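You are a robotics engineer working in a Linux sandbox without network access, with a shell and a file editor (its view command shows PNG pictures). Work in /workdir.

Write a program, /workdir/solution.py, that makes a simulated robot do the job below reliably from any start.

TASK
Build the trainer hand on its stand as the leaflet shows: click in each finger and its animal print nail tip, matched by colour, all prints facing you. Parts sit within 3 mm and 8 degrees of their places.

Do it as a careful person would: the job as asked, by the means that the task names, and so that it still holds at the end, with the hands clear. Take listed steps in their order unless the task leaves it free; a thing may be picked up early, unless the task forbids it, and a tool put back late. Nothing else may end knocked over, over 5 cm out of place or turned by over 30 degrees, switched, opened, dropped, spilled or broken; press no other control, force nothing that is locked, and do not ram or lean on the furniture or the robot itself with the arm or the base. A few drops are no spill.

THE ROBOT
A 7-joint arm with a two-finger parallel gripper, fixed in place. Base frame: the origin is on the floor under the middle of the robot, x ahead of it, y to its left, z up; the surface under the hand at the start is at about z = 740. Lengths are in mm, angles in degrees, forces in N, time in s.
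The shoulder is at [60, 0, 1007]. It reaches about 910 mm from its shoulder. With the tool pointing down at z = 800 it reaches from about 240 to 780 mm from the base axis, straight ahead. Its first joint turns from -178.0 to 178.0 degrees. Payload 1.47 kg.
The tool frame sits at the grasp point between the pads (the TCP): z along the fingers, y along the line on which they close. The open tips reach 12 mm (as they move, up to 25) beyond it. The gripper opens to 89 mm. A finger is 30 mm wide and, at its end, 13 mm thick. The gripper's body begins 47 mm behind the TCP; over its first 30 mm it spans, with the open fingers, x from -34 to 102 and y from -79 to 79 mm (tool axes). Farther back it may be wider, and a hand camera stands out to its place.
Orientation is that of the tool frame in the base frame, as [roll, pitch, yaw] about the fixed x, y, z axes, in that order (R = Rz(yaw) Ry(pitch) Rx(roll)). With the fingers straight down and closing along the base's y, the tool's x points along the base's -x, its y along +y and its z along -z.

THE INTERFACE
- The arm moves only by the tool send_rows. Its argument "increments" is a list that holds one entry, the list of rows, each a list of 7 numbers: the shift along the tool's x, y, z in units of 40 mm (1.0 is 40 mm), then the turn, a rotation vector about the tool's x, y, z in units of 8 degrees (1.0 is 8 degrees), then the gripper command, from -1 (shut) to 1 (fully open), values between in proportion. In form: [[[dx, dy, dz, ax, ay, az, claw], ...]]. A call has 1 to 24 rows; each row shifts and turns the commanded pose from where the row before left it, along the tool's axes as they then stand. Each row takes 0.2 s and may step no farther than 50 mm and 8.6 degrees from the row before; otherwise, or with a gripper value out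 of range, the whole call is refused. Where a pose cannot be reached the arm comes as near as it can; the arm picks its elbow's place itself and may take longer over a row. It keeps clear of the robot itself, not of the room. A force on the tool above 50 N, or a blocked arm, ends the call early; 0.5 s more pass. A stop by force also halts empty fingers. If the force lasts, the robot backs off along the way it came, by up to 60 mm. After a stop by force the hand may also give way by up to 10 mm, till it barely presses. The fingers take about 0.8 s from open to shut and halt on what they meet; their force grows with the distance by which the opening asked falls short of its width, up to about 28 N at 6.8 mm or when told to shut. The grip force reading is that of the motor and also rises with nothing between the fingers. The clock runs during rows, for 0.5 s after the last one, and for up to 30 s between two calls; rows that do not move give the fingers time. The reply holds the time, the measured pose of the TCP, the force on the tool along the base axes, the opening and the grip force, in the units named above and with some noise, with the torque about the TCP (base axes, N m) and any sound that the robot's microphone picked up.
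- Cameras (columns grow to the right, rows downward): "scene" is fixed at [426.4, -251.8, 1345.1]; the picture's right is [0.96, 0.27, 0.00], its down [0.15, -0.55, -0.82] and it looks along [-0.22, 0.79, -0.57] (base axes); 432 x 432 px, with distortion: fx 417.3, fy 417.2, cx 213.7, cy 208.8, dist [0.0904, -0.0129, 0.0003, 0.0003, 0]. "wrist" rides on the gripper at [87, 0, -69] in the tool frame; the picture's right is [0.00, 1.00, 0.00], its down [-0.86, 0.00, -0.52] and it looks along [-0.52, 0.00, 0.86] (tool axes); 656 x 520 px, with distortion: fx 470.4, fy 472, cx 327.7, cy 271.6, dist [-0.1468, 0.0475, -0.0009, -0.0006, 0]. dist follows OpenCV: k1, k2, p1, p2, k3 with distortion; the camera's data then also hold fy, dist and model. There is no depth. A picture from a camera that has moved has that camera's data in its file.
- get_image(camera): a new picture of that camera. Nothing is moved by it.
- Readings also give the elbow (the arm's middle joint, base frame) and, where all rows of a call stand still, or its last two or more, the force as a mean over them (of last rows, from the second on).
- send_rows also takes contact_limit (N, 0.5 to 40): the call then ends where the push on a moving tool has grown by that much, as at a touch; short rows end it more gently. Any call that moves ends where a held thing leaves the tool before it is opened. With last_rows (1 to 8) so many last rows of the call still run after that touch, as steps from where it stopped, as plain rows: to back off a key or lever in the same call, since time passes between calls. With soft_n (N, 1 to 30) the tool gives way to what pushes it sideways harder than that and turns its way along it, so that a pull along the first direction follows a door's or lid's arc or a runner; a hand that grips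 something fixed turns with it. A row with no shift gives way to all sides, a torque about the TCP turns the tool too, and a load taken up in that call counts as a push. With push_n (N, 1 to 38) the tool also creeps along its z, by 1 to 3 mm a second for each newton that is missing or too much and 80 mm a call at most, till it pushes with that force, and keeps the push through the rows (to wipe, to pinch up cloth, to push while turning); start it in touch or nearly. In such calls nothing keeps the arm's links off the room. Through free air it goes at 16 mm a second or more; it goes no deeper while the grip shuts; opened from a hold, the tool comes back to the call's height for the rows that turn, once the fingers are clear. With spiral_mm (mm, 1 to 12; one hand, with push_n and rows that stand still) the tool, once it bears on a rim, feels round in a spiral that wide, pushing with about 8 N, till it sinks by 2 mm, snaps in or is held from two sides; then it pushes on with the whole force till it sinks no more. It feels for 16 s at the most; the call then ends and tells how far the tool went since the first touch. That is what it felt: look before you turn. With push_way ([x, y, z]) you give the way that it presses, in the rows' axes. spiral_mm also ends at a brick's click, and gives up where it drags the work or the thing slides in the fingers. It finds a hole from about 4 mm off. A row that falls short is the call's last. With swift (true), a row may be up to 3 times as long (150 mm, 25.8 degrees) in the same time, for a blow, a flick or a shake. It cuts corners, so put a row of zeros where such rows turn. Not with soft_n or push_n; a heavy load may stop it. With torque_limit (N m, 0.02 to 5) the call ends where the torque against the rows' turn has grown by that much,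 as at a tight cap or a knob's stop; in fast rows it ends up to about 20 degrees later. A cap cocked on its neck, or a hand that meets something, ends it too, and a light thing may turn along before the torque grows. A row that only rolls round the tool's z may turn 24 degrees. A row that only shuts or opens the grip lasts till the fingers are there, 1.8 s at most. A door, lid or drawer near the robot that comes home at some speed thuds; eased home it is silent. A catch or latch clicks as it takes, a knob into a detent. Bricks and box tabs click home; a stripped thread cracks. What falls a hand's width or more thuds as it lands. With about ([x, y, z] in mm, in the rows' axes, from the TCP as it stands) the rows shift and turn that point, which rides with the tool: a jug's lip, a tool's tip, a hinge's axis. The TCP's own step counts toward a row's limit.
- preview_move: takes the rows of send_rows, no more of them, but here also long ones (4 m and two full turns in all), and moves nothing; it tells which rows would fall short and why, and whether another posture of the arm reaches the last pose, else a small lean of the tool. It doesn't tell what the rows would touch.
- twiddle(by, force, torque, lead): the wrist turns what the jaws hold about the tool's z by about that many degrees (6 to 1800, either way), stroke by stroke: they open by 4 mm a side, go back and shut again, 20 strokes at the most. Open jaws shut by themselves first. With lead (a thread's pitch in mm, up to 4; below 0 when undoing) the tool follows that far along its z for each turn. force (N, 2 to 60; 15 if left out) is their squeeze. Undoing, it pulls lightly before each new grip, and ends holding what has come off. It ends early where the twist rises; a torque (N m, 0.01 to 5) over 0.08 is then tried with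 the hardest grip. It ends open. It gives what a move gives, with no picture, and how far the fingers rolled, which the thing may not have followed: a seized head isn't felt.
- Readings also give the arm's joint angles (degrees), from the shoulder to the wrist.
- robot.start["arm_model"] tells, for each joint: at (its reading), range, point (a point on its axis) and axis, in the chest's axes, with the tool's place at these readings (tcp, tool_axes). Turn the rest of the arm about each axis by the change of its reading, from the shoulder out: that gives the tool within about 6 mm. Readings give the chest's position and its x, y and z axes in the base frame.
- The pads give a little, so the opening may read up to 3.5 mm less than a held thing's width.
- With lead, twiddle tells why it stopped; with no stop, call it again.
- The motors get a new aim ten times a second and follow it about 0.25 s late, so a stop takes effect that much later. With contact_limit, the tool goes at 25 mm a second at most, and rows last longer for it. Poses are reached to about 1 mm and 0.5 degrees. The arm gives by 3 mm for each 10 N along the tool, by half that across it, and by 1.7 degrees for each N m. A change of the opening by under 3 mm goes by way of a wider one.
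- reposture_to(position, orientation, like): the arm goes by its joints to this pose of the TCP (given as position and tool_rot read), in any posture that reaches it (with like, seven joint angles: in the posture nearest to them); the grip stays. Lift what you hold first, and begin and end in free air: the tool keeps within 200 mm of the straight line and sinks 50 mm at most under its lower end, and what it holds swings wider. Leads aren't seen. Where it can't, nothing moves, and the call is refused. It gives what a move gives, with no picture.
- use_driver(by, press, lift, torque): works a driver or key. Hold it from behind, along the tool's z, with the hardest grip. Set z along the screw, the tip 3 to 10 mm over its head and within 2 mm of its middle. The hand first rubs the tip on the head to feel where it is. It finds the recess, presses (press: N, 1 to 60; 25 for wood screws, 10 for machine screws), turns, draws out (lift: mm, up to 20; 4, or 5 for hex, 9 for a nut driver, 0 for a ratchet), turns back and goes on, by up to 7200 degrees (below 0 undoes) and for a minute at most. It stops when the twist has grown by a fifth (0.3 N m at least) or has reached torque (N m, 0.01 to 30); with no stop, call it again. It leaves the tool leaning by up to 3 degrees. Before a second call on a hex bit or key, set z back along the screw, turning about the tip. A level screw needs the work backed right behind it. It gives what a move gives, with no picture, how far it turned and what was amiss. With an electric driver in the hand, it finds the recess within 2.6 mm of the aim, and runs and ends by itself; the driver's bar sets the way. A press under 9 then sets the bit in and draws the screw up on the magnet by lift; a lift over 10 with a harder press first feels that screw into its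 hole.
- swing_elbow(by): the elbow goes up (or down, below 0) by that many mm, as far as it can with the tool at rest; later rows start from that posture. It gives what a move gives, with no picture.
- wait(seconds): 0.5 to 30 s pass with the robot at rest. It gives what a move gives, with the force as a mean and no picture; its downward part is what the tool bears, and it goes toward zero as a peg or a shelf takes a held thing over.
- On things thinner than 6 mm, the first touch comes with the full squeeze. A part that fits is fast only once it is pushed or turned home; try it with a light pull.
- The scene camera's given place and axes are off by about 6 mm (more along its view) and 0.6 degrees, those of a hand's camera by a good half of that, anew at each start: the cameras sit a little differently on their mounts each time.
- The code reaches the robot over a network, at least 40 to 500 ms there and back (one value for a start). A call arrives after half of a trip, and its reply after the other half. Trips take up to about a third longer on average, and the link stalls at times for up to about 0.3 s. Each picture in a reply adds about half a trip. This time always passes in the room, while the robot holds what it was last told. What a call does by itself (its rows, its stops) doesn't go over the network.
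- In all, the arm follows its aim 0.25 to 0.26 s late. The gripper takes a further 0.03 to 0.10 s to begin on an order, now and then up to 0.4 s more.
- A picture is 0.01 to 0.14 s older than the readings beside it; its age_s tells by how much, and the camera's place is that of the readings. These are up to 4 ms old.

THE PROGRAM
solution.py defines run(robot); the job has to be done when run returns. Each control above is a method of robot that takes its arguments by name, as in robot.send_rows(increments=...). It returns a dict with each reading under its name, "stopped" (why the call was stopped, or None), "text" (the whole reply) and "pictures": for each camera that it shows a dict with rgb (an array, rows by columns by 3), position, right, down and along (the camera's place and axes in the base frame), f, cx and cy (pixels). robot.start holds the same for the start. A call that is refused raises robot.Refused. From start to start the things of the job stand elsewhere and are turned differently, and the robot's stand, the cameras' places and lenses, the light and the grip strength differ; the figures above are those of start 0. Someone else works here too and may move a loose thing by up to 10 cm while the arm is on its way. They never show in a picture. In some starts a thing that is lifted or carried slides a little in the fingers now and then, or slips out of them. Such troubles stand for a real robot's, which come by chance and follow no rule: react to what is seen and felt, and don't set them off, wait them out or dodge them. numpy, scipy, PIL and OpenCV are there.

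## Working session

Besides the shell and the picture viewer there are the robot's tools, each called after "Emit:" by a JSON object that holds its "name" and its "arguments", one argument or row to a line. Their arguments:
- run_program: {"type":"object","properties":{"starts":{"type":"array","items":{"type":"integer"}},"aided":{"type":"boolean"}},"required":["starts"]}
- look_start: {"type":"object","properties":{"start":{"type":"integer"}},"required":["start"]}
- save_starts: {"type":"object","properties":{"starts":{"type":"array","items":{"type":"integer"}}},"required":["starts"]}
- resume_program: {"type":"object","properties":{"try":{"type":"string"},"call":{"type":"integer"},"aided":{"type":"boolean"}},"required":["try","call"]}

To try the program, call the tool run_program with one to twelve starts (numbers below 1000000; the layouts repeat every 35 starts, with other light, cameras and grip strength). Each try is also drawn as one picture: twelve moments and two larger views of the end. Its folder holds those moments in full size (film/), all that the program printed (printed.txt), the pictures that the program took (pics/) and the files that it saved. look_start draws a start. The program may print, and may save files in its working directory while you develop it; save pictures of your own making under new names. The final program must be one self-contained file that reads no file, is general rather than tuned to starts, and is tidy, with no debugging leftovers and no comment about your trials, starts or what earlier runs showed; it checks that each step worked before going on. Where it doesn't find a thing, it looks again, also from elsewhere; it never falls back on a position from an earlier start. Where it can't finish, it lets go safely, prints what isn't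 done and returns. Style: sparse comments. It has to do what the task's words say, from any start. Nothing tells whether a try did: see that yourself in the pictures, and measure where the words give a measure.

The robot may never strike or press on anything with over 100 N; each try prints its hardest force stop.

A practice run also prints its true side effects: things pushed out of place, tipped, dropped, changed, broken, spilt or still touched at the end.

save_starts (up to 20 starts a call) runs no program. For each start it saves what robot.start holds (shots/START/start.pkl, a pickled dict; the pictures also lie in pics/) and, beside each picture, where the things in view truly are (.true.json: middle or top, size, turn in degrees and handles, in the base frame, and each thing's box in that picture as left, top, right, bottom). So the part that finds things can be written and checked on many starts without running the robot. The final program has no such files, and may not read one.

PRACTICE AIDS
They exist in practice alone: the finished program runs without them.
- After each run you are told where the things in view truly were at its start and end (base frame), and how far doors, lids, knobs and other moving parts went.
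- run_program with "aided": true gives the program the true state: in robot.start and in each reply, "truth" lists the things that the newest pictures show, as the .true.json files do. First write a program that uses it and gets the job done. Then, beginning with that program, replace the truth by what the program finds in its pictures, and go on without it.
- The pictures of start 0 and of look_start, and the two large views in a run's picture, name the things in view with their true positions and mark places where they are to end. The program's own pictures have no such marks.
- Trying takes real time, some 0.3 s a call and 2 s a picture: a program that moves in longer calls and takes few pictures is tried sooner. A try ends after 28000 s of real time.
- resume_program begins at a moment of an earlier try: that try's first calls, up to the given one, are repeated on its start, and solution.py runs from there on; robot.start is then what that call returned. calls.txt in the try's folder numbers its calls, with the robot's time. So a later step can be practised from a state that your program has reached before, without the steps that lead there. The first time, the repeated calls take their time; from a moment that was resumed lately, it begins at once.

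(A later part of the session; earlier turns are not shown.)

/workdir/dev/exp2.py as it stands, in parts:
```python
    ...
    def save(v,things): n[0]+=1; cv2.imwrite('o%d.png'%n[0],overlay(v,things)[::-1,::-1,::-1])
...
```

```bash
cd /workdir; ls runs/040_start203/film; head -n 90 runs/040_start203/calls.txt | cut -c1-200; sed -n 1699,2191p solution.py
```

```text
00_0s.png
01_93s.png
02_164s.png
03_231s.png
04_321s.png
05_448s.png
06_693s.png
07_993s.png
08_1229s.png
09_1441s.png
10_1798s.png
11_2062s.png
1 2.0 s send_rows
2 4.5 s reposture_to
3 5.7 s send_rows
4 6.0 s get_image
5 8.4 s send_rows
6 8.6 s get_image
7 11.0 s send_rows
8 11.3 s get_image
9 13.2 s send_rows
10 13.5 s get_image
11 15.9 s send_rows
12 16.1 s get_image
13 48.4 s send_rows
14 48.7 s get_image
15 53.5 s send_rows
16 53.8 s get_image
17 87.5 s send_rows
18 87.8 s get_image
19 90.7 s send_rows
20 91.8 s send_rows
21 93.0 s send_rows
22 94.2 s send_rows
23 96.2 s send_rows
24 97.4 s send_rows
25 99.0 s send_rows
26 100.7 s send_rows
27 103.3 s send_rows
28 103.6 s get_image
29 107.6 s send_rows
30 108.7 s send_rows
31 110.5 s send_rows
32 112.6 s send_rows
33 113.8 s send_rows
34 114.8 s send_rows
35 117.0 s send_rows
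36 117.2 s get_image
37 127.1 s reposture_to
38 128.9 s send_rows
39 129.2 s get_image
40 134.7 s send_rows
41 135.8 s send_rows
42 137.8 s send_rows
43 139.0 s send_rows
44 140.2 s send_rows
45 141.6 s send_rows
46 143.4 s send_rows
47 149.3 s send_rows
48 149.6 s get_image
49 151.8 s send_rows
50 153.3 s send_rows
51 154.7 s send_rows
52 155.7 s send_rows
53 157.8 s send_rows
54 158.1 s get_image
55 164.0 s send_rows
56 167.1 s reposture_to
57 168.9 s send_rows
58 169.1 s get_image
59 174.0 s send_rows
60 175.2 s send_rows
61 176.4 s send_rows
62 177.6 s send_rows
63 179.6 s send_rows
64 180.7 s send_rows
65 181.9 s send_rows
66 183.1 s send_rows
67 184.3 s send_rows
68 186.2 s send_rows
69 188.0 s send_rows
70 192.0 s send_rows
71 195.3 s reposture_to
72 197.3 s send_rows
73 197.5 s get_image
74 199.8 s send_rows
75 201.2 s send_rows
76 202.4 s send_rows
77 203.4 s send_rows
78 205.6 s send_rows
79 205.9 s get_image
80 210.0 s send_rows
81 212.3 s reposture_to
82 213.8 s send_rows
83 214.1 s get_image
84 217.9 s send_rows
85 219.1 s send_rows
86 221.1 s send_rows
87 222.2 s send_rows
88 223.4 s send_rows
89 225.0 s send_rows
90 226.8 s send_rows
    # ------------------------------------------------------------ handling

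    def check_load(self):
        part, opening = self.load, self.arm.opening
        if part and opening < self.arm.width + 1.2:
            self.load = self.tool = None
            part.put(None)
            self.give_up_on(part, f"the {part.name} slipped out")
        if part and opening < 0.4 * part.held.width:
            part.held.width, self.fumbles = opening, max(self.fumbles, 2)
            raise Trouble(f"the {part.name} turned in the jaws")

    def widest(self, part, tool, grasp):
        """The widest opening round the part that still has room."""
        cloud = self.bench.cloud(part)
        for play in (14, 10, 7, 5)[int(grasp.width < 50):]:
            if min(hand_gap(shifted(tool, UP * z), grasp.width + 2 * play, cloud) for z in (0, 20, HOVER)) > 4:
                break
        else:
            play = PLAY
        return min(grasp.width + 2 * min(play, 14 - 8 * grasp.touch), OPEN)

    def approach(self, part, grasp, choose):
        """Goes over the part and looks closely, till the grasp then chosen is the one that the hand is over."""
        home = self.bench.home(part)[0]
        for _ in range(4):
            self.tool = tool = part.T @ grasp.T
            self.arm.width = self.widest(part, tool, grasp)
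            self.go(shifted(tool, UP * HOVER))
            self.tool, view = None, self.glance()
            self.confirm(part, view, True)
            if part.base is home:
                part.T = upright(part.T[:3, 3], bearing(home.T[:, 0]))
            grasp, self.tool = choose(), tool
            if grasp is None:
                break
            if alike(tool, part.T @ grasp.T):
                return grasp
        raise Trouble(f"a closer look shows no way to grip the {part.name}")

    def head_for(self, tool):
        """Notes the pose that the tool is about to go down to, where the arm as it stands must have room."""
        self.tool, q = tool, self.arm.kin.track(tool, self.arm.q, relax=0)
        if q is None or self.arm.kin.links_gap(q, self.bench.cloud()) < 7:
            raise Trouble("the arm has no room")

    def take(self, part, grasp, choose):
        arm, grasp = self.arm, self.approach(part, grasp, choose)
        tool = part.T @ grasp.T
        self.head_for(tool)
        arm.width = opening = self.widest(part, tool, grasp)
        arm.settle(shifted(tool, UP * 30))
        if not arm.line(shifted(tool, UP * (1 + 4 * grasp.touch)), 5, contact_limit=3):
            self.give_up_on(part, f"the jaws met something on their way to the {part.name}")
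        if grasp.touch:
            arm.settle(shifted(tool, UP * 4))
            if not arm.line(shifted(tool, -UP * 4), 0.7, contact_limit=1.5):
                floor = TABLE + hand_heights(arm.T, opening)[:2].min()
                part.T = shifted(part.T, UP * (floor - apply(part.T, part.mesh.V)[:, 2].min()))
        else:
            arm.settle(tool)
        # a hard squeeze on its edges would shoot a nail tip out of the jaws
        arm.grip(max(grasp.width - 4, 0) * grasp.touch, 2)
        least = (0.8 if part is self.bench.palm else 0.96) * grasp.width - 4
        if not max(least, arm.width + 1.2) < arm.opening < grasp.width + 3:
            arm.grip(opening)
            if grasp.touch:
                self.unsure.add(part)
                raise Trouble(f"the jaws found no hold on the {part.name}")
            self.give_up_on(part, f"the jaws missed the {part.name}")
        centred = pose(Y * -(inv(arm.T) @ tool)[1, 3]) @ inv(arm.T) @ part.T
        self.load, self.rest, grasp.T, self.fumbles = part, part.T, inv(centred), 0
        self.bench.handled[part] = part.T
        if part is self.bench.palm:
            self.bench.stand.put(self.bench.stand.T)
        part.put(centred, held=grasp)

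    def let_go(self, base=None, seat=None):
        """Leaves the held part in the base's seat, or where it is, and draws the jaws off upwards."""
        arm, part = self.arm, self.load
        opening, by_wrist = self.widest(part, arm.T, part.held), part is self.bench.palm and not part.held.square
        part.put(base.T @ seat if base else arm.T @ part.T, base)
        self.load = self.tool = None
        self.bench.join()
        arm.grip(opening)
        arm.line(arm.aim @ pose(-UP * 50 * by_wrist), 10)
        arm.line(shifted(arm.aim, UP * HOVER), 10, 2)
        return arm.picture()

    def pick(self, part, grasp):
        """Lifts the part, or presses it home if it sits in its own seat already."""
        home, seat = self.bench.home(part)
        seated = part.base is home
        self.take(part, grasp, lambda: next((move[0] for move in self.moves(part)), None))
        if seated:
            return self.set_down(home, seat, True)
        self.arm.line(shifted(self.arm.aim, UP * HOVER), 10)
        self.check_load()

    def depth(self, base):
        """How far the held part goes into the base."""
        if base is self.bench.stand:
            return STAND_PEG - STAND_TOP
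        return -self.load.mesh.V[:, 2].min() if base else 0

    def over(self, base, seat, height):
        """The tool's pose with the held part that high over a seat of the base, or of the table."""
        return shifted(base.T @ seat if base else seat, UP * height) @ inv(self.load.T)

    def height(self, base, seat):
        return self.arm.T[2, 3] - self.over(base, seat, 0)[2, 3]

    def check_grip(self, view):
        """Refits the held part; one that seems to have slid is looked at again, with less behind it in the picture."""
        arm, bench, part = self.arm, self.bench, self.load
        before, points, eye = part.T, part.cloud, CAMERA[:3, 3]
        rays = cKDTree(unit(points - eye))

        def clutter(T):
            return (rays.query(unit(apply(inv(T), bench.cloud()) - eye), distance_upper_bound=0.05)[0] < 1).sum()

        share = bench.inspect(part, [view])
        if (share < 0.3 or norm(part.cloud - points, axis=1).max() > 2) and clutter(arm.aim):
            part.T = before
            aside = [shifted(arm.aim, UP * 20 + 60 * heading(azimuth)) for azimuth in range(0, 360, 45)]
            self.go(next((T for T in sorted(aside, key=clutter) if arm.route(T, bench.hazards(), part)), arm.aim))
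            share = bench.inspect(part, [arm.picture()])
        part.T = part.T if share > 0.3 else before
        part.held.T = inv(part.T)
        return share > 0.3

    def from_behind(self, goal):
        """Ways to a pose over the hand that stay low for long and keep away from the table's edge."""
        palm, ways = self.bench.palm.T, []
        start = shifted(self.arm.aim, palm[:3, 1] * 30 + UP * 15)
        down = UP * (start[2, 3] - goal[2, 3])
        for azimuth, far, right, up in product((50, 70, 90, 30), (125, 100, 145), (110, 190), (10, 45)):
            behind = shifted(goal, heading(bearing(palm[:, 0]) + azimuth) * far)
            corner = shifted(behind, down + palm[:3, 0] * max(right - (inv(palm) @ behind)[0, 3], 0))
            ways.append([start, corner, shifted(behind, down), shifted(behind, UP * up), shifted(goal, UP * up)])
        return ways if down[2] < -30 else []

    def place(self, base, T):
        """Brings the held part over its place, looks at both and sets it down."""
        arm, bench, part = self.arm, self.bench, self.load
        seat, depth = inv(base.T) @ T if base else T, self.depth(base)
        self.tool = planned = self.over(base, seat, 0)
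        above = self.over(base, seat, depth + 25)
        self.go(above, self.from_behind(above) if base in self.fingers else ())
        self.tool, view = None, self.glance()
        if base and not (part is bench.palm and bench.hidden(base, view)):
            self.confirm(base, view)
            if not alike(planned, self.over(base, seat, 0)):
                return
        edge_on, self.tool = part in bench.nails and part.held.square, planned
        if (self.fumbles or not edge_on) and not self.check_grip(view) and base and part not in bench.nails:
            raise Trouble(f"the {part.name} does not sit well in the jaws")
        if not self.feasible(base, seat):
            raise Trouble(f"the {part.name} can't be set down as it sits in the jaws")
        if distance(arm.aim, self.over(base, seat, depth + 25)) > 6 or angle(arm.aim, self.over(base, seat, 0)) > 6:
            self.go(self.over(base, seat, depth + 25))
        self.head_for(self.over(base, seat, 0))
        if arm.line(self.over(base, seat, depth + 4), 5, contact_limit=3) and base and not part.held.touch:
            arm.settle(self.over(base, seat, depth + 3), 0.5)
        bench.handled[part] = arm.T @ part.T
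        if base and not part.held.square:
            self.peck_in(base, seat) if part in bench.nails else self.feel_in(base, seat, 4)
            return self.leave(base, seat, False)
        if part in bench.nails and not base and abs(T[2, 0]) > 0.9:
            return self.leave(base, seat, False)
        if base is bench.stand:
            self.feel_in(base, seat, depth - 9)
        self.set_down(base, seat, base is bench.home(part)[0] and part is not bench.palm)

    def feasible(self, base, seat):
        return self.planner(self.load).effort(base.T @ seat if base else seat, self.load.held, 0.1) < np.inf

    def feel_in(self, base, seat, end):
        """Wiggles the held part into its seat, till it is no higher than end."""
        arm, part, depth = self.arm, self.load, self.depth(base)
        end = max(self.planner(part).tool_at(base.T @ seat, part.held)[2, 3] - self.over(base, seat, 0)[2, 3], end)
        twists = [yaw * self.feasible(base, spun(seat, yaw)) for yaw in (0, 6, 12, 12, 6, 0, -6, -12, -12, -6)]
        guesses = [spun(seat, yaw) for yaw in (0, 17, -17) if not yaw or self.feasible(base, spun(seat, 1.5 * yaw))]
        for k, aside in enumerate(guesses + [shifted(seat, offset * depth / 6) for offset in (Y, -Y, X, -X)]):
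            if k:
                arm.line(shifted(arm.aim, UP * (depth + 3 - self.height(base, seat))), 3)
                arm.settle(self.over(base, aside, depth + 3), 0.5)
            arm.line(self.over(base, aside, end), 3, contact_limit=3)
            for way in (1, -1, 1):
                height, path = self.height(base, seat), [arm.aim]
                if not max(depth - 7, end + 1) < height < depth + 2.5:
                    break
                for i, z in enumerate(np.arange(height, end, -0.35)):
                    fade = min((z - end) / 5, 1)
                    wiggled = shifted(aside, heading(75 * i * way) * fade * depth / 10)
                    path += between(path[-1], self.over(base, spun(wiggled, twists[i * way % 10] * fade), z))
                arm.follow(path[1:], contact_limit=8)
            self.check_load()
            if not depth - 6 < self.height(base, seat) < depth + 2.5:
                break
        if self.height(base, seat) > depth - 6:
            self.failed.append(self.tool)
            self.stale |= part is self.bench.palm
            raise Trouble(f"the {part.name} did not go in")

    def peck_in(self, base, seat):
        """Finds the slot by light touches, since a nail tip that is held by its edges swivels when it is pushed."""
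        arm = self.arm
        for y in (0, 1, -1, 2, -2, 0.5, -0.5, 3, -3):
            aside = shifted(seat, Y * y)
            arm.settle(self.over(base, aside, NAIL_TAB + 2), 0.6, 3)
            self.check_load()
            arm.line(self.over(base, aside, 1), 0.7, contact_limit=1.8)
            self.check_load()
            if self.height(base, seat) < NAIL_TAB / 2:
                return
            arm.line(shifted(arm.aim, UP * 3), 3)
        raise Trouble(f"the {self.load.name} did not go in")

    def drag(self, part):
        """Draws a lying part that can't be gripped into the open, under the tip of a jaw."""
        arm, way = self.arm, self.planner(part).drag()
        if way is None:
            return False
        (tool, arm.width, by), self.part = way, part
        self.tool = tool
        self.go(drawn_back(tool, HOVER))
        self.head_for(tool)
        if arm.line(drawn_back(tool, 8), 5, contact_limit=3):
            arm.settle(shifted(tool, UP * 5))
        if not arm.line(shifted(tool, -UP * 5), 0.7, contact_limit=1.5):
            start, steps = arm.T, int(norm(by) / 8)
            for _ in range(steps):
                self.press(3, between(arm.aim, shifted(arm.aim, by / steps), 2))
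                if arm.T[2, 3] < start[2, 3] - 6 or norm(arm.force[:2]) > 8:
                    break
            part.T = shifted(part.T, (arm.T - start)[:3, 3] * [1, 1, 0] / (1 + (part in self.fingers)))
        arm.line(drawn_back(arm.aim, HOVER), 10)
        self.failed.append(tool)
        self.tool = None
        self.unsure.add(part)
        return True

    def press(self, force, path=None, **options):
        self.arm.follow(path or [self.arm.aim] * 4, push_n=force, push_way=(-self.arm.aim[2, :3]).tolist(), **options)

    def holds(self):
        """Whether the held part resists a light pull."""
        start = self.arm.aim
        held_back = not self.arm.line(shifted(start, UP * 6), 2, contact_limit=1.6)
        self.arm.line(start, 2, 1)
        return held_back

    def set_down(self, base, seat, clicks):
        """Lowers the held part onto the table or into the seat, where it may have to be pressed till it clicks."""
        arm, part, depth = self.arm, self.load, self.depth(base)
        arm.heard, free = "", arm.force[2] < 2.5

        def snapped():
            return "snap" in arm.heard

        for below in (2, 6, 12):
            free = free and arm.line(self.over(base, seat, -below), 3, contact_limit=3) and not snapped()
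        self.check_load()
        if free or self.height(base, seat) > depth + (10 if base else 15):
            self.stale = True
            raise Trouble(f"the {part.name} did not come down where it should")
        if base and self.height(base, seat) > 2.5 and not snapped():
            self.press(8, [arm.aim] * 8, **{"spiral_mm": 3} if self.height(base, seat) > depth - 2.5 else {})
        if clicks and not snapped():
            self.press(14)
        if arm.force[2] > 2.5:
            self.press(1)
        self.check_load()
        fast = clicks and (snapped() or (self.height(base, seat) < 2.5 and self.holds()))
        if base and not fast and (clicks or self.height(base, seat) > depth / 2):
            self.stale |= part is self.bench.palm
            raise Trouble(f"the {part.name} did not go in")
        self.leave(base, seat, fast)

    def leave(self, base, seat, fast):
        part, square, view = self.load, self.load.held.square, self.let_go(base, seat)
        part.fast = fast
        may_fall = base is None and (square or part in self.nails) and part is not self.bench.palm
        if may_fall or base is self.bench.tip_holder:
            self.unsure.add(part)
        else:
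            self.confirm(part, view, base is None)

    def back_off(self):
        """Draws the tool up and out of whatever it is in."""
        arm = self.arm
        arm.take_aim()
        if arm.gap(arm.aim, arm.q, self.bench.cloud(), self.load) < 15 or arm.T[2, 3] < TABLE + 300:
            with suppress(Trouble):
                arm.line(shifted(arm.aim, UP * 30), 10)
                arm.line(arm.kin.drawn_in(shifted(arm.aim, UP * 20)), 20)
            arm.take_aim()

    # ------------------------------------------------------------ the steps

    def front(self):
        """The yaw at which the prints face the robot across the table's edge."""
        return self.table.yaw + wrap(bearing(self.bench.stand.T[:, 3]) - 90 - self.table.yaw) / 2

    def in_place(self, part):
        return self.bench.stand.fast or part.base is self.bench.stand if part is self.bench.palm else part.fast

    def planner(self, part, caution=0):
        return Planner(self.bench, self.table, self.arm, part, self.failed, caution)

    def moves(self, part, caution=0):
        """The moves that bring the part home, or to its holder while its home is not ready."""
        bench = self.bench
        base, seat = bench.home(part)
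        if part.T is None or (part is bench.palm and base.T is None):
            return []
        if part is bench.palm and abs(wrap(bearing(base.T[:, 0]) - self.front())) > 90:
            base.T = spun(base.T, 180)
        ready = part is bench.palm or (self.in_place(base) and base.T is not None)
        waiting = [] if part.base else bench.holes(part, (0, 180))
        goals = self.errands.get(part) or ([(base, base.T @ seat)] if ready else waiting)
        planner, rest = self.planner(part, caution), self.rest if part.held else part.T
        if part in self.nails and face_up(rest):
            goals = planner.flips()
        if goals and part.base is base:
            grasp = planner.easiest(goals[0][1], [grasp for grasp in top_grasps(bench, part) if grasp.square])
            return [(grasp, *goals[0])] * bool(grasp)
        return planner.plan(goals, rest) if goals else []

    def step(self, parts):
        """Does the next thing towards fitting one of the parts; False if there is no way for any."""
        for part in parts:
            if part in self.unsure and part.T is not None and part.base is not self.bench.home(part)[0]:
                self.examine(part)
                return True
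            moves = self.moves(part)
            if moves:
                self.part, (grasp, base, T) = part, moves[0]
                self.setbacks[part] += 0.25
                self.place(base, T) if part.held else self.pick(part, grasp)
                return True
        return False

    def shut_in(self):
        """The fingers that could not be fetched once the palm is on its stand, or only by way of their holder."""
        bench = self.bench
        left = [finger for finger in self.fingers if finger.T is not None and not finger.fast]
        before = [(thing, thing.T, thing.base) for thing in [bench.palm] + left]
        bench.palm.put(upright(apply(bench.stand.T, UP * STAND_TOP), self.front()), bench.stand)
        for _ in range(len(left)):
            ways = ((finger, [base for _, base, _ in self.moves(finger, 1)]) for finger in left)
            finger = next((finger for finger, way in ways if way and bench.finger_holder not in way), None)
            if finger is None:
                break
            finger.put(bench.palm.T @ bench.home(finger)[1], bench.palm)
            left.remove(finger)
        for thing, T, base in before:
            thing.put(T, base)
        return left

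    def make_way(self, part):
        """Sends a finger that stands in the part's way to another hole; False if that doesn't help."""
        holder = self.bench.finger_holder
        for other in [finger for finger in self.fingers if finger.base is holder and finger is not part]:
            T = other.T
            for _, hole in self.bench.holes(other):
                other.T = hole
                helps, other.T = distance(hole, T) > 10 and self.moves(part), T
                if helps:
                    self.errands = {other: [(holder, hole), (holder, spun(hole, 180))]}
                    return self.step([other])
        return False

    def fetch_first(self):
        """Does the next thing towards standing the shut-in fingers in their holder; False if there is none."""
        self.errands, self.parked = {}, self.parked + 1
        return self.parked < 2 * TRIES and any(self.step([part]) or self.make_way(part) for part in self.shut_in())

    def face_front(self):
        """Turns the stand by the palm, which then goes back to the middle of its play on the peg."""
        arm, bench, stand, palm = self.arm, self.bench, self.bench.stand, self.bench.palm
        self.part, planner = stand, self.planner(palm)
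        by = wrap(self.front() - bearing(stand.T[:, 0]))

        def effort(grasp):
            outward = (spun(palm.T, by / 2) @ grasp.T)[:2, 0] @ unit(palm.T[:2, 3])
            return grasp.cost - 5 * outward + max(planner.effort(spun(palm.T, k * by), grasp) for k in (0, 0.5, 1))

        grasp = min(top_grasps(bench, palm), key=effort)
        if effort(grasp) == np.inf:
            raise Trouble("there is no room to turn the stand")
        self.take(palm, grasp, lambda: grasp)
        axis, start, over = pose(stand.T[:3, 3]), arm.aim, by + np.sign(by) * PEG_PLAY
        for yaws in (np.linspace(0, over, int(abs(over) / 5) + 2), np.linspace(over, by, 4)):
            if not arm.follow([spun(axis, yaw) @ inv(axis) @ start for yaw in np.r_[yaws, yaws[-1]]]):
                break
        stand.T = spun(stand.T, bearing((arm.T @ palm.T)[:, 0]) - bearing(stand.T[:, 0]))
        self.confirm(palm, self.let_go(*bench.home(palm)))

    def advance(self):
        """Does the next thing that is to be done; False when nothing is left that can be done."""
        bench, palm = self.bench, self.bench.palm
        todo = [[part for part in parts if not self.in_place(part) and self.setbacks[part] < TRIES
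                 and (part is palm or self.in_place(bench.home(part)[0]))]
                for parts in ([palm], self.fingers, self.nails)]
        parts = next((parts for parts in todo if parts), [])
        if self.stale and self.load is not palm:  # a held palm blocks the view
            self.survey()
        elif self.load:
            if self.stale or self.setbacks[self.load] >= TRIES or self.fumbles > 2 or not self.step([self.load]):
                self.put_down()
        elif bench.stand.T is None:
            self.setbacks[palm] += 3
            self.stale = True
            return self.setbacks[palm] < TRIES
        elif parts == [palm] and self.fetch_first():
            pass
        elif self.in_place(palm) and self.askew() and self.setbacks[bench.stand] < 3:
            self.face_front()
        elif not parts:
            if self.in_place(palm):
                self.part = palm
                self.open_wide()
                self.check_hand()
            return False
        elif not self.step(parts):
            self.setbacks.update(parts * 2)
            if not any(self.free(part) for part in parts if part.T is not None and part.base is None):
                self.stale = True
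                self.setbacks.update(parts)
                for part in parts:
                    bench.lose(part)
        return True

    def free(self, part):
        """Tries to make a way for a part on the table that can't be gripped."""
        before = part.T
        if not part.views or norm(part.views[0].T[:3, 3] - part.middle) > 350:
            self.examine(part)
        return (not alike(before, part.T) and self.moves(part)) or (not part.standing and self.drag(part))

    def askew(self):
        built = any(finger.fast for finger in self.fingers)
        return abs(wrap(self.front() - bearing(self.bench.stand.T[:, 0]))) > (30 if built else 12)

    def put_down(self):
        """Sets the held part down on a free place, or failing that, lowers it there as it is held."""
        self.part = part = self.load
        self.setbacks[part] += 0.25
        planner = self.planner(part)
        places = [T for _, T in planner.clearings(self.rest, True)]
        efforts = [planner.effort(T, part.held, 0.1) + k // 12 for k, T in enumerate(places)]
        if min(efforts, default=np.inf) < np.inf and self.fumbles < 8 and self.setbacks[part] < 2 * TRIES:
            return self.place(None, places[int(np.argmin(efforts))])
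        for T in places[::len(places) // 4 + 1]:
            by = (apply(T, part.mesh.middle) - apply(self.arm.aim, part.middle)) * [1, 1, 0]
            if self.arm.travel(shifted(self.arm.aim, by), self.bench.hazards(), part):
                break
        self.put_down_here()
        self.give_up_on(part, f"the {part.name} could not be set down properly")

    def put_down_here(self):
        with suppress(Trouble):
            self.arm.line(shifted(self.arm.aim, UP * (TABLE - self.arm.aim[2, 3])), 10, contact_limit=3)
        self.arm.take_aim()
        self.let_go()

    def build(self):
        for _ in range(30 * TRIES):
            try:
                if not self.advance():
                    break
            except Exception as trouble:
                print("Setback:", trouble)
                self.stale |= not isinstance(trouble, Trouble)
                self.setbacks[self.part] += 1
                self.fumbles += 1
                self.failed += [self.tool] * (self.tool is not None)
                self.tool, self.errands = None, {}
                self.back_off()
            if self.setbacks[self.part] > 3 * TRIES:
                break
        with suppress(Trouble):
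            if self.load:
                self.put_down_here()
        self.back_off()
        left = [part.name for part in [self.bench.palm] + self.fingers + self.nails if not self.in_place(part)]
        print("Not fitted: " + ", ".join(left) if left else "The hand is built.")


def run(robot):
    Job(robot).build()
```

```bash
cd /workdir; ls runs/040_start203/pics | head -40; python3 - <<'E'
from PIL import Image
import glob
fs=sorted(glob.glob('/workdir/runs/040_start203/pics/*wrist*.png'))
print(len(fs), fs[:18])
sel=fs[9:15]
W=Image.new('RGB',(3*492,2*390))
for i,f in enumerate(sel):
    W.paste(Image.open(f).convert('RGB').resize((492,390)),((i%3)*492,(i//3)*390))
W.save('/tmp/check203.png'); print(sel)
E
```

```text
000_scene.json
000_scene.png
000_wrist.json
000_wrist.png
005_wrist.json
005_wrist.png
007_wrist.json
007_wrist.png
010_wrist.json
010_wrist.png
012_wrist.json
012_wrist.png
014_wrist.json
014_wrist.png
017_wrist.json
017_wrist.png
019_wrist.json
019_wrist.png
023_wrist.json
023_wrist.png
035_wrist.json
035_wrist.png
045_wrist.json
045_wrist.png
049_wrist.json
049_wrist.png
060_wrist.json
060_wrist.png
067_wrist.json
067_wrist.png
072_wrist.json
072_wrist.png
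090_wrist.json
090_wrist.png
096_wrist.json
096_wrist.png
101_wrist.json
101_wrist.png
114_wrist.json
114_wrist.png
179 ['/workdir/runs/040_start203/pics/000_wrist.png', '/workdir/runs/040_start203/pics/005_wrist.png', '/workdir/runs/040_start203/pics/007_wrist.png', '/workdir/runs/040_start203/pics/010_wrist.png', '/workdir/runs/040_start203/pics/012_wrist.png', '/workdir/runs/040_start203/pics/014_wrist.png', '/workdir/runs/040_start203/pics/017_wrist.png', '/workdir/runs/040_start203/pics/019_wrist.png', '/workdir/runs/040_start203/pics/023_wrist.png', '/workdir/runs/040_start203/pics/035_wrist.png', '/workdir/runs/040_start203/pics/045_wrist.png', '/workdir/runs/040_start203/pics/049_wrist.png', '/workdir/runs/040_start203/pics/060_wrist.png', '/workdir/runs/040_start203/pics/067_wrist.png', '/workdir/runs/040_start203/pics/072_wrist.png', '/workdir/runs/040_start203/pics/090_wrist.png', '/workdir/runs/040_start203/pics/096_wrist.png', '/workdir/runs/040_start203/pics/101_wrist.png']
['/workdir/runs/040_start203/pics/035_wrist.png', '/workdir/runs/040_start203/pics/045_wrist.png', '/workdir/runs/040_start203/pics/049_wrist.png', '/workdir/runs/040_start203/pics/060_wrist.png', '/workdir/runs/040_start203/pics/067_wrist.png', '/workdir/runs/040_start203/pics/072_wrist.png']
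```

View /tmp/check203.png

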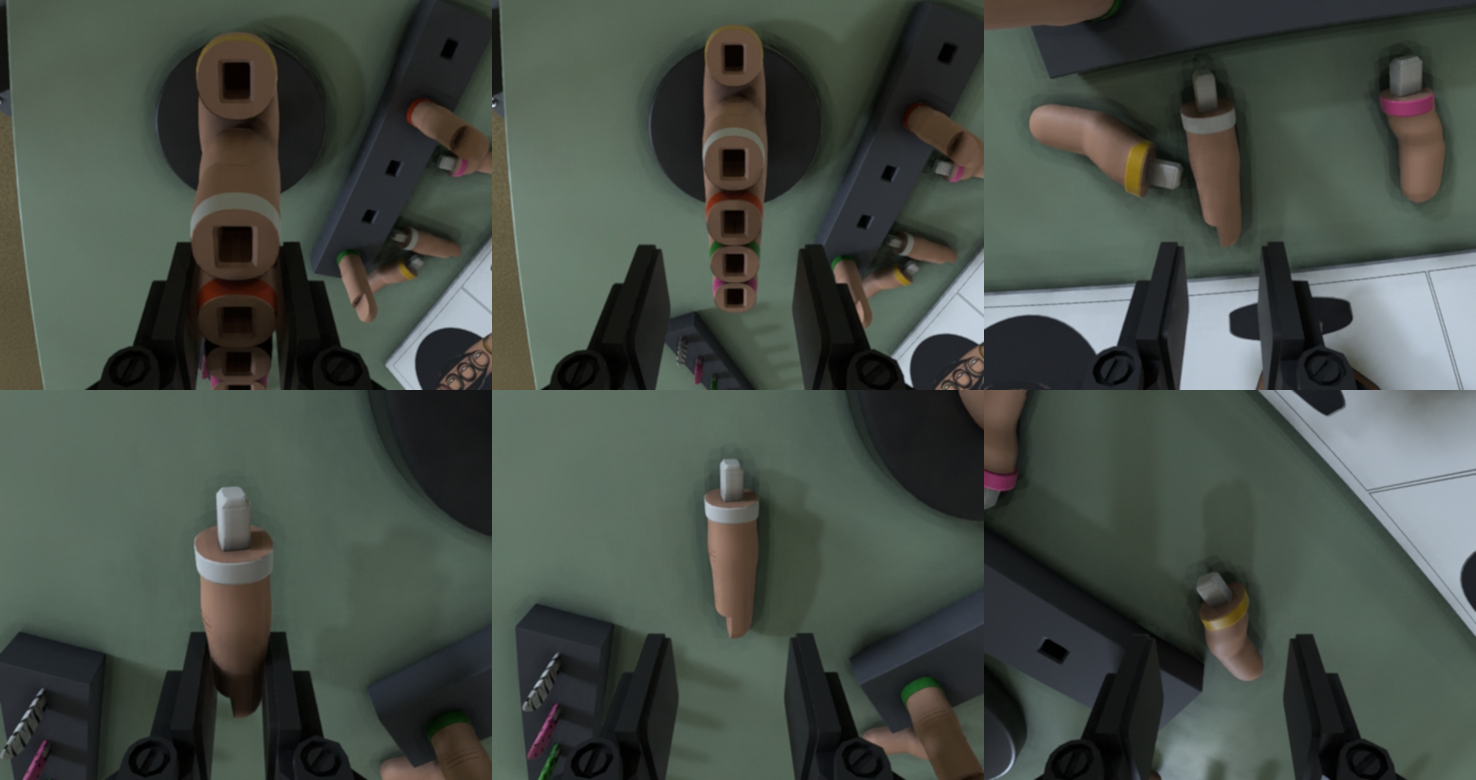

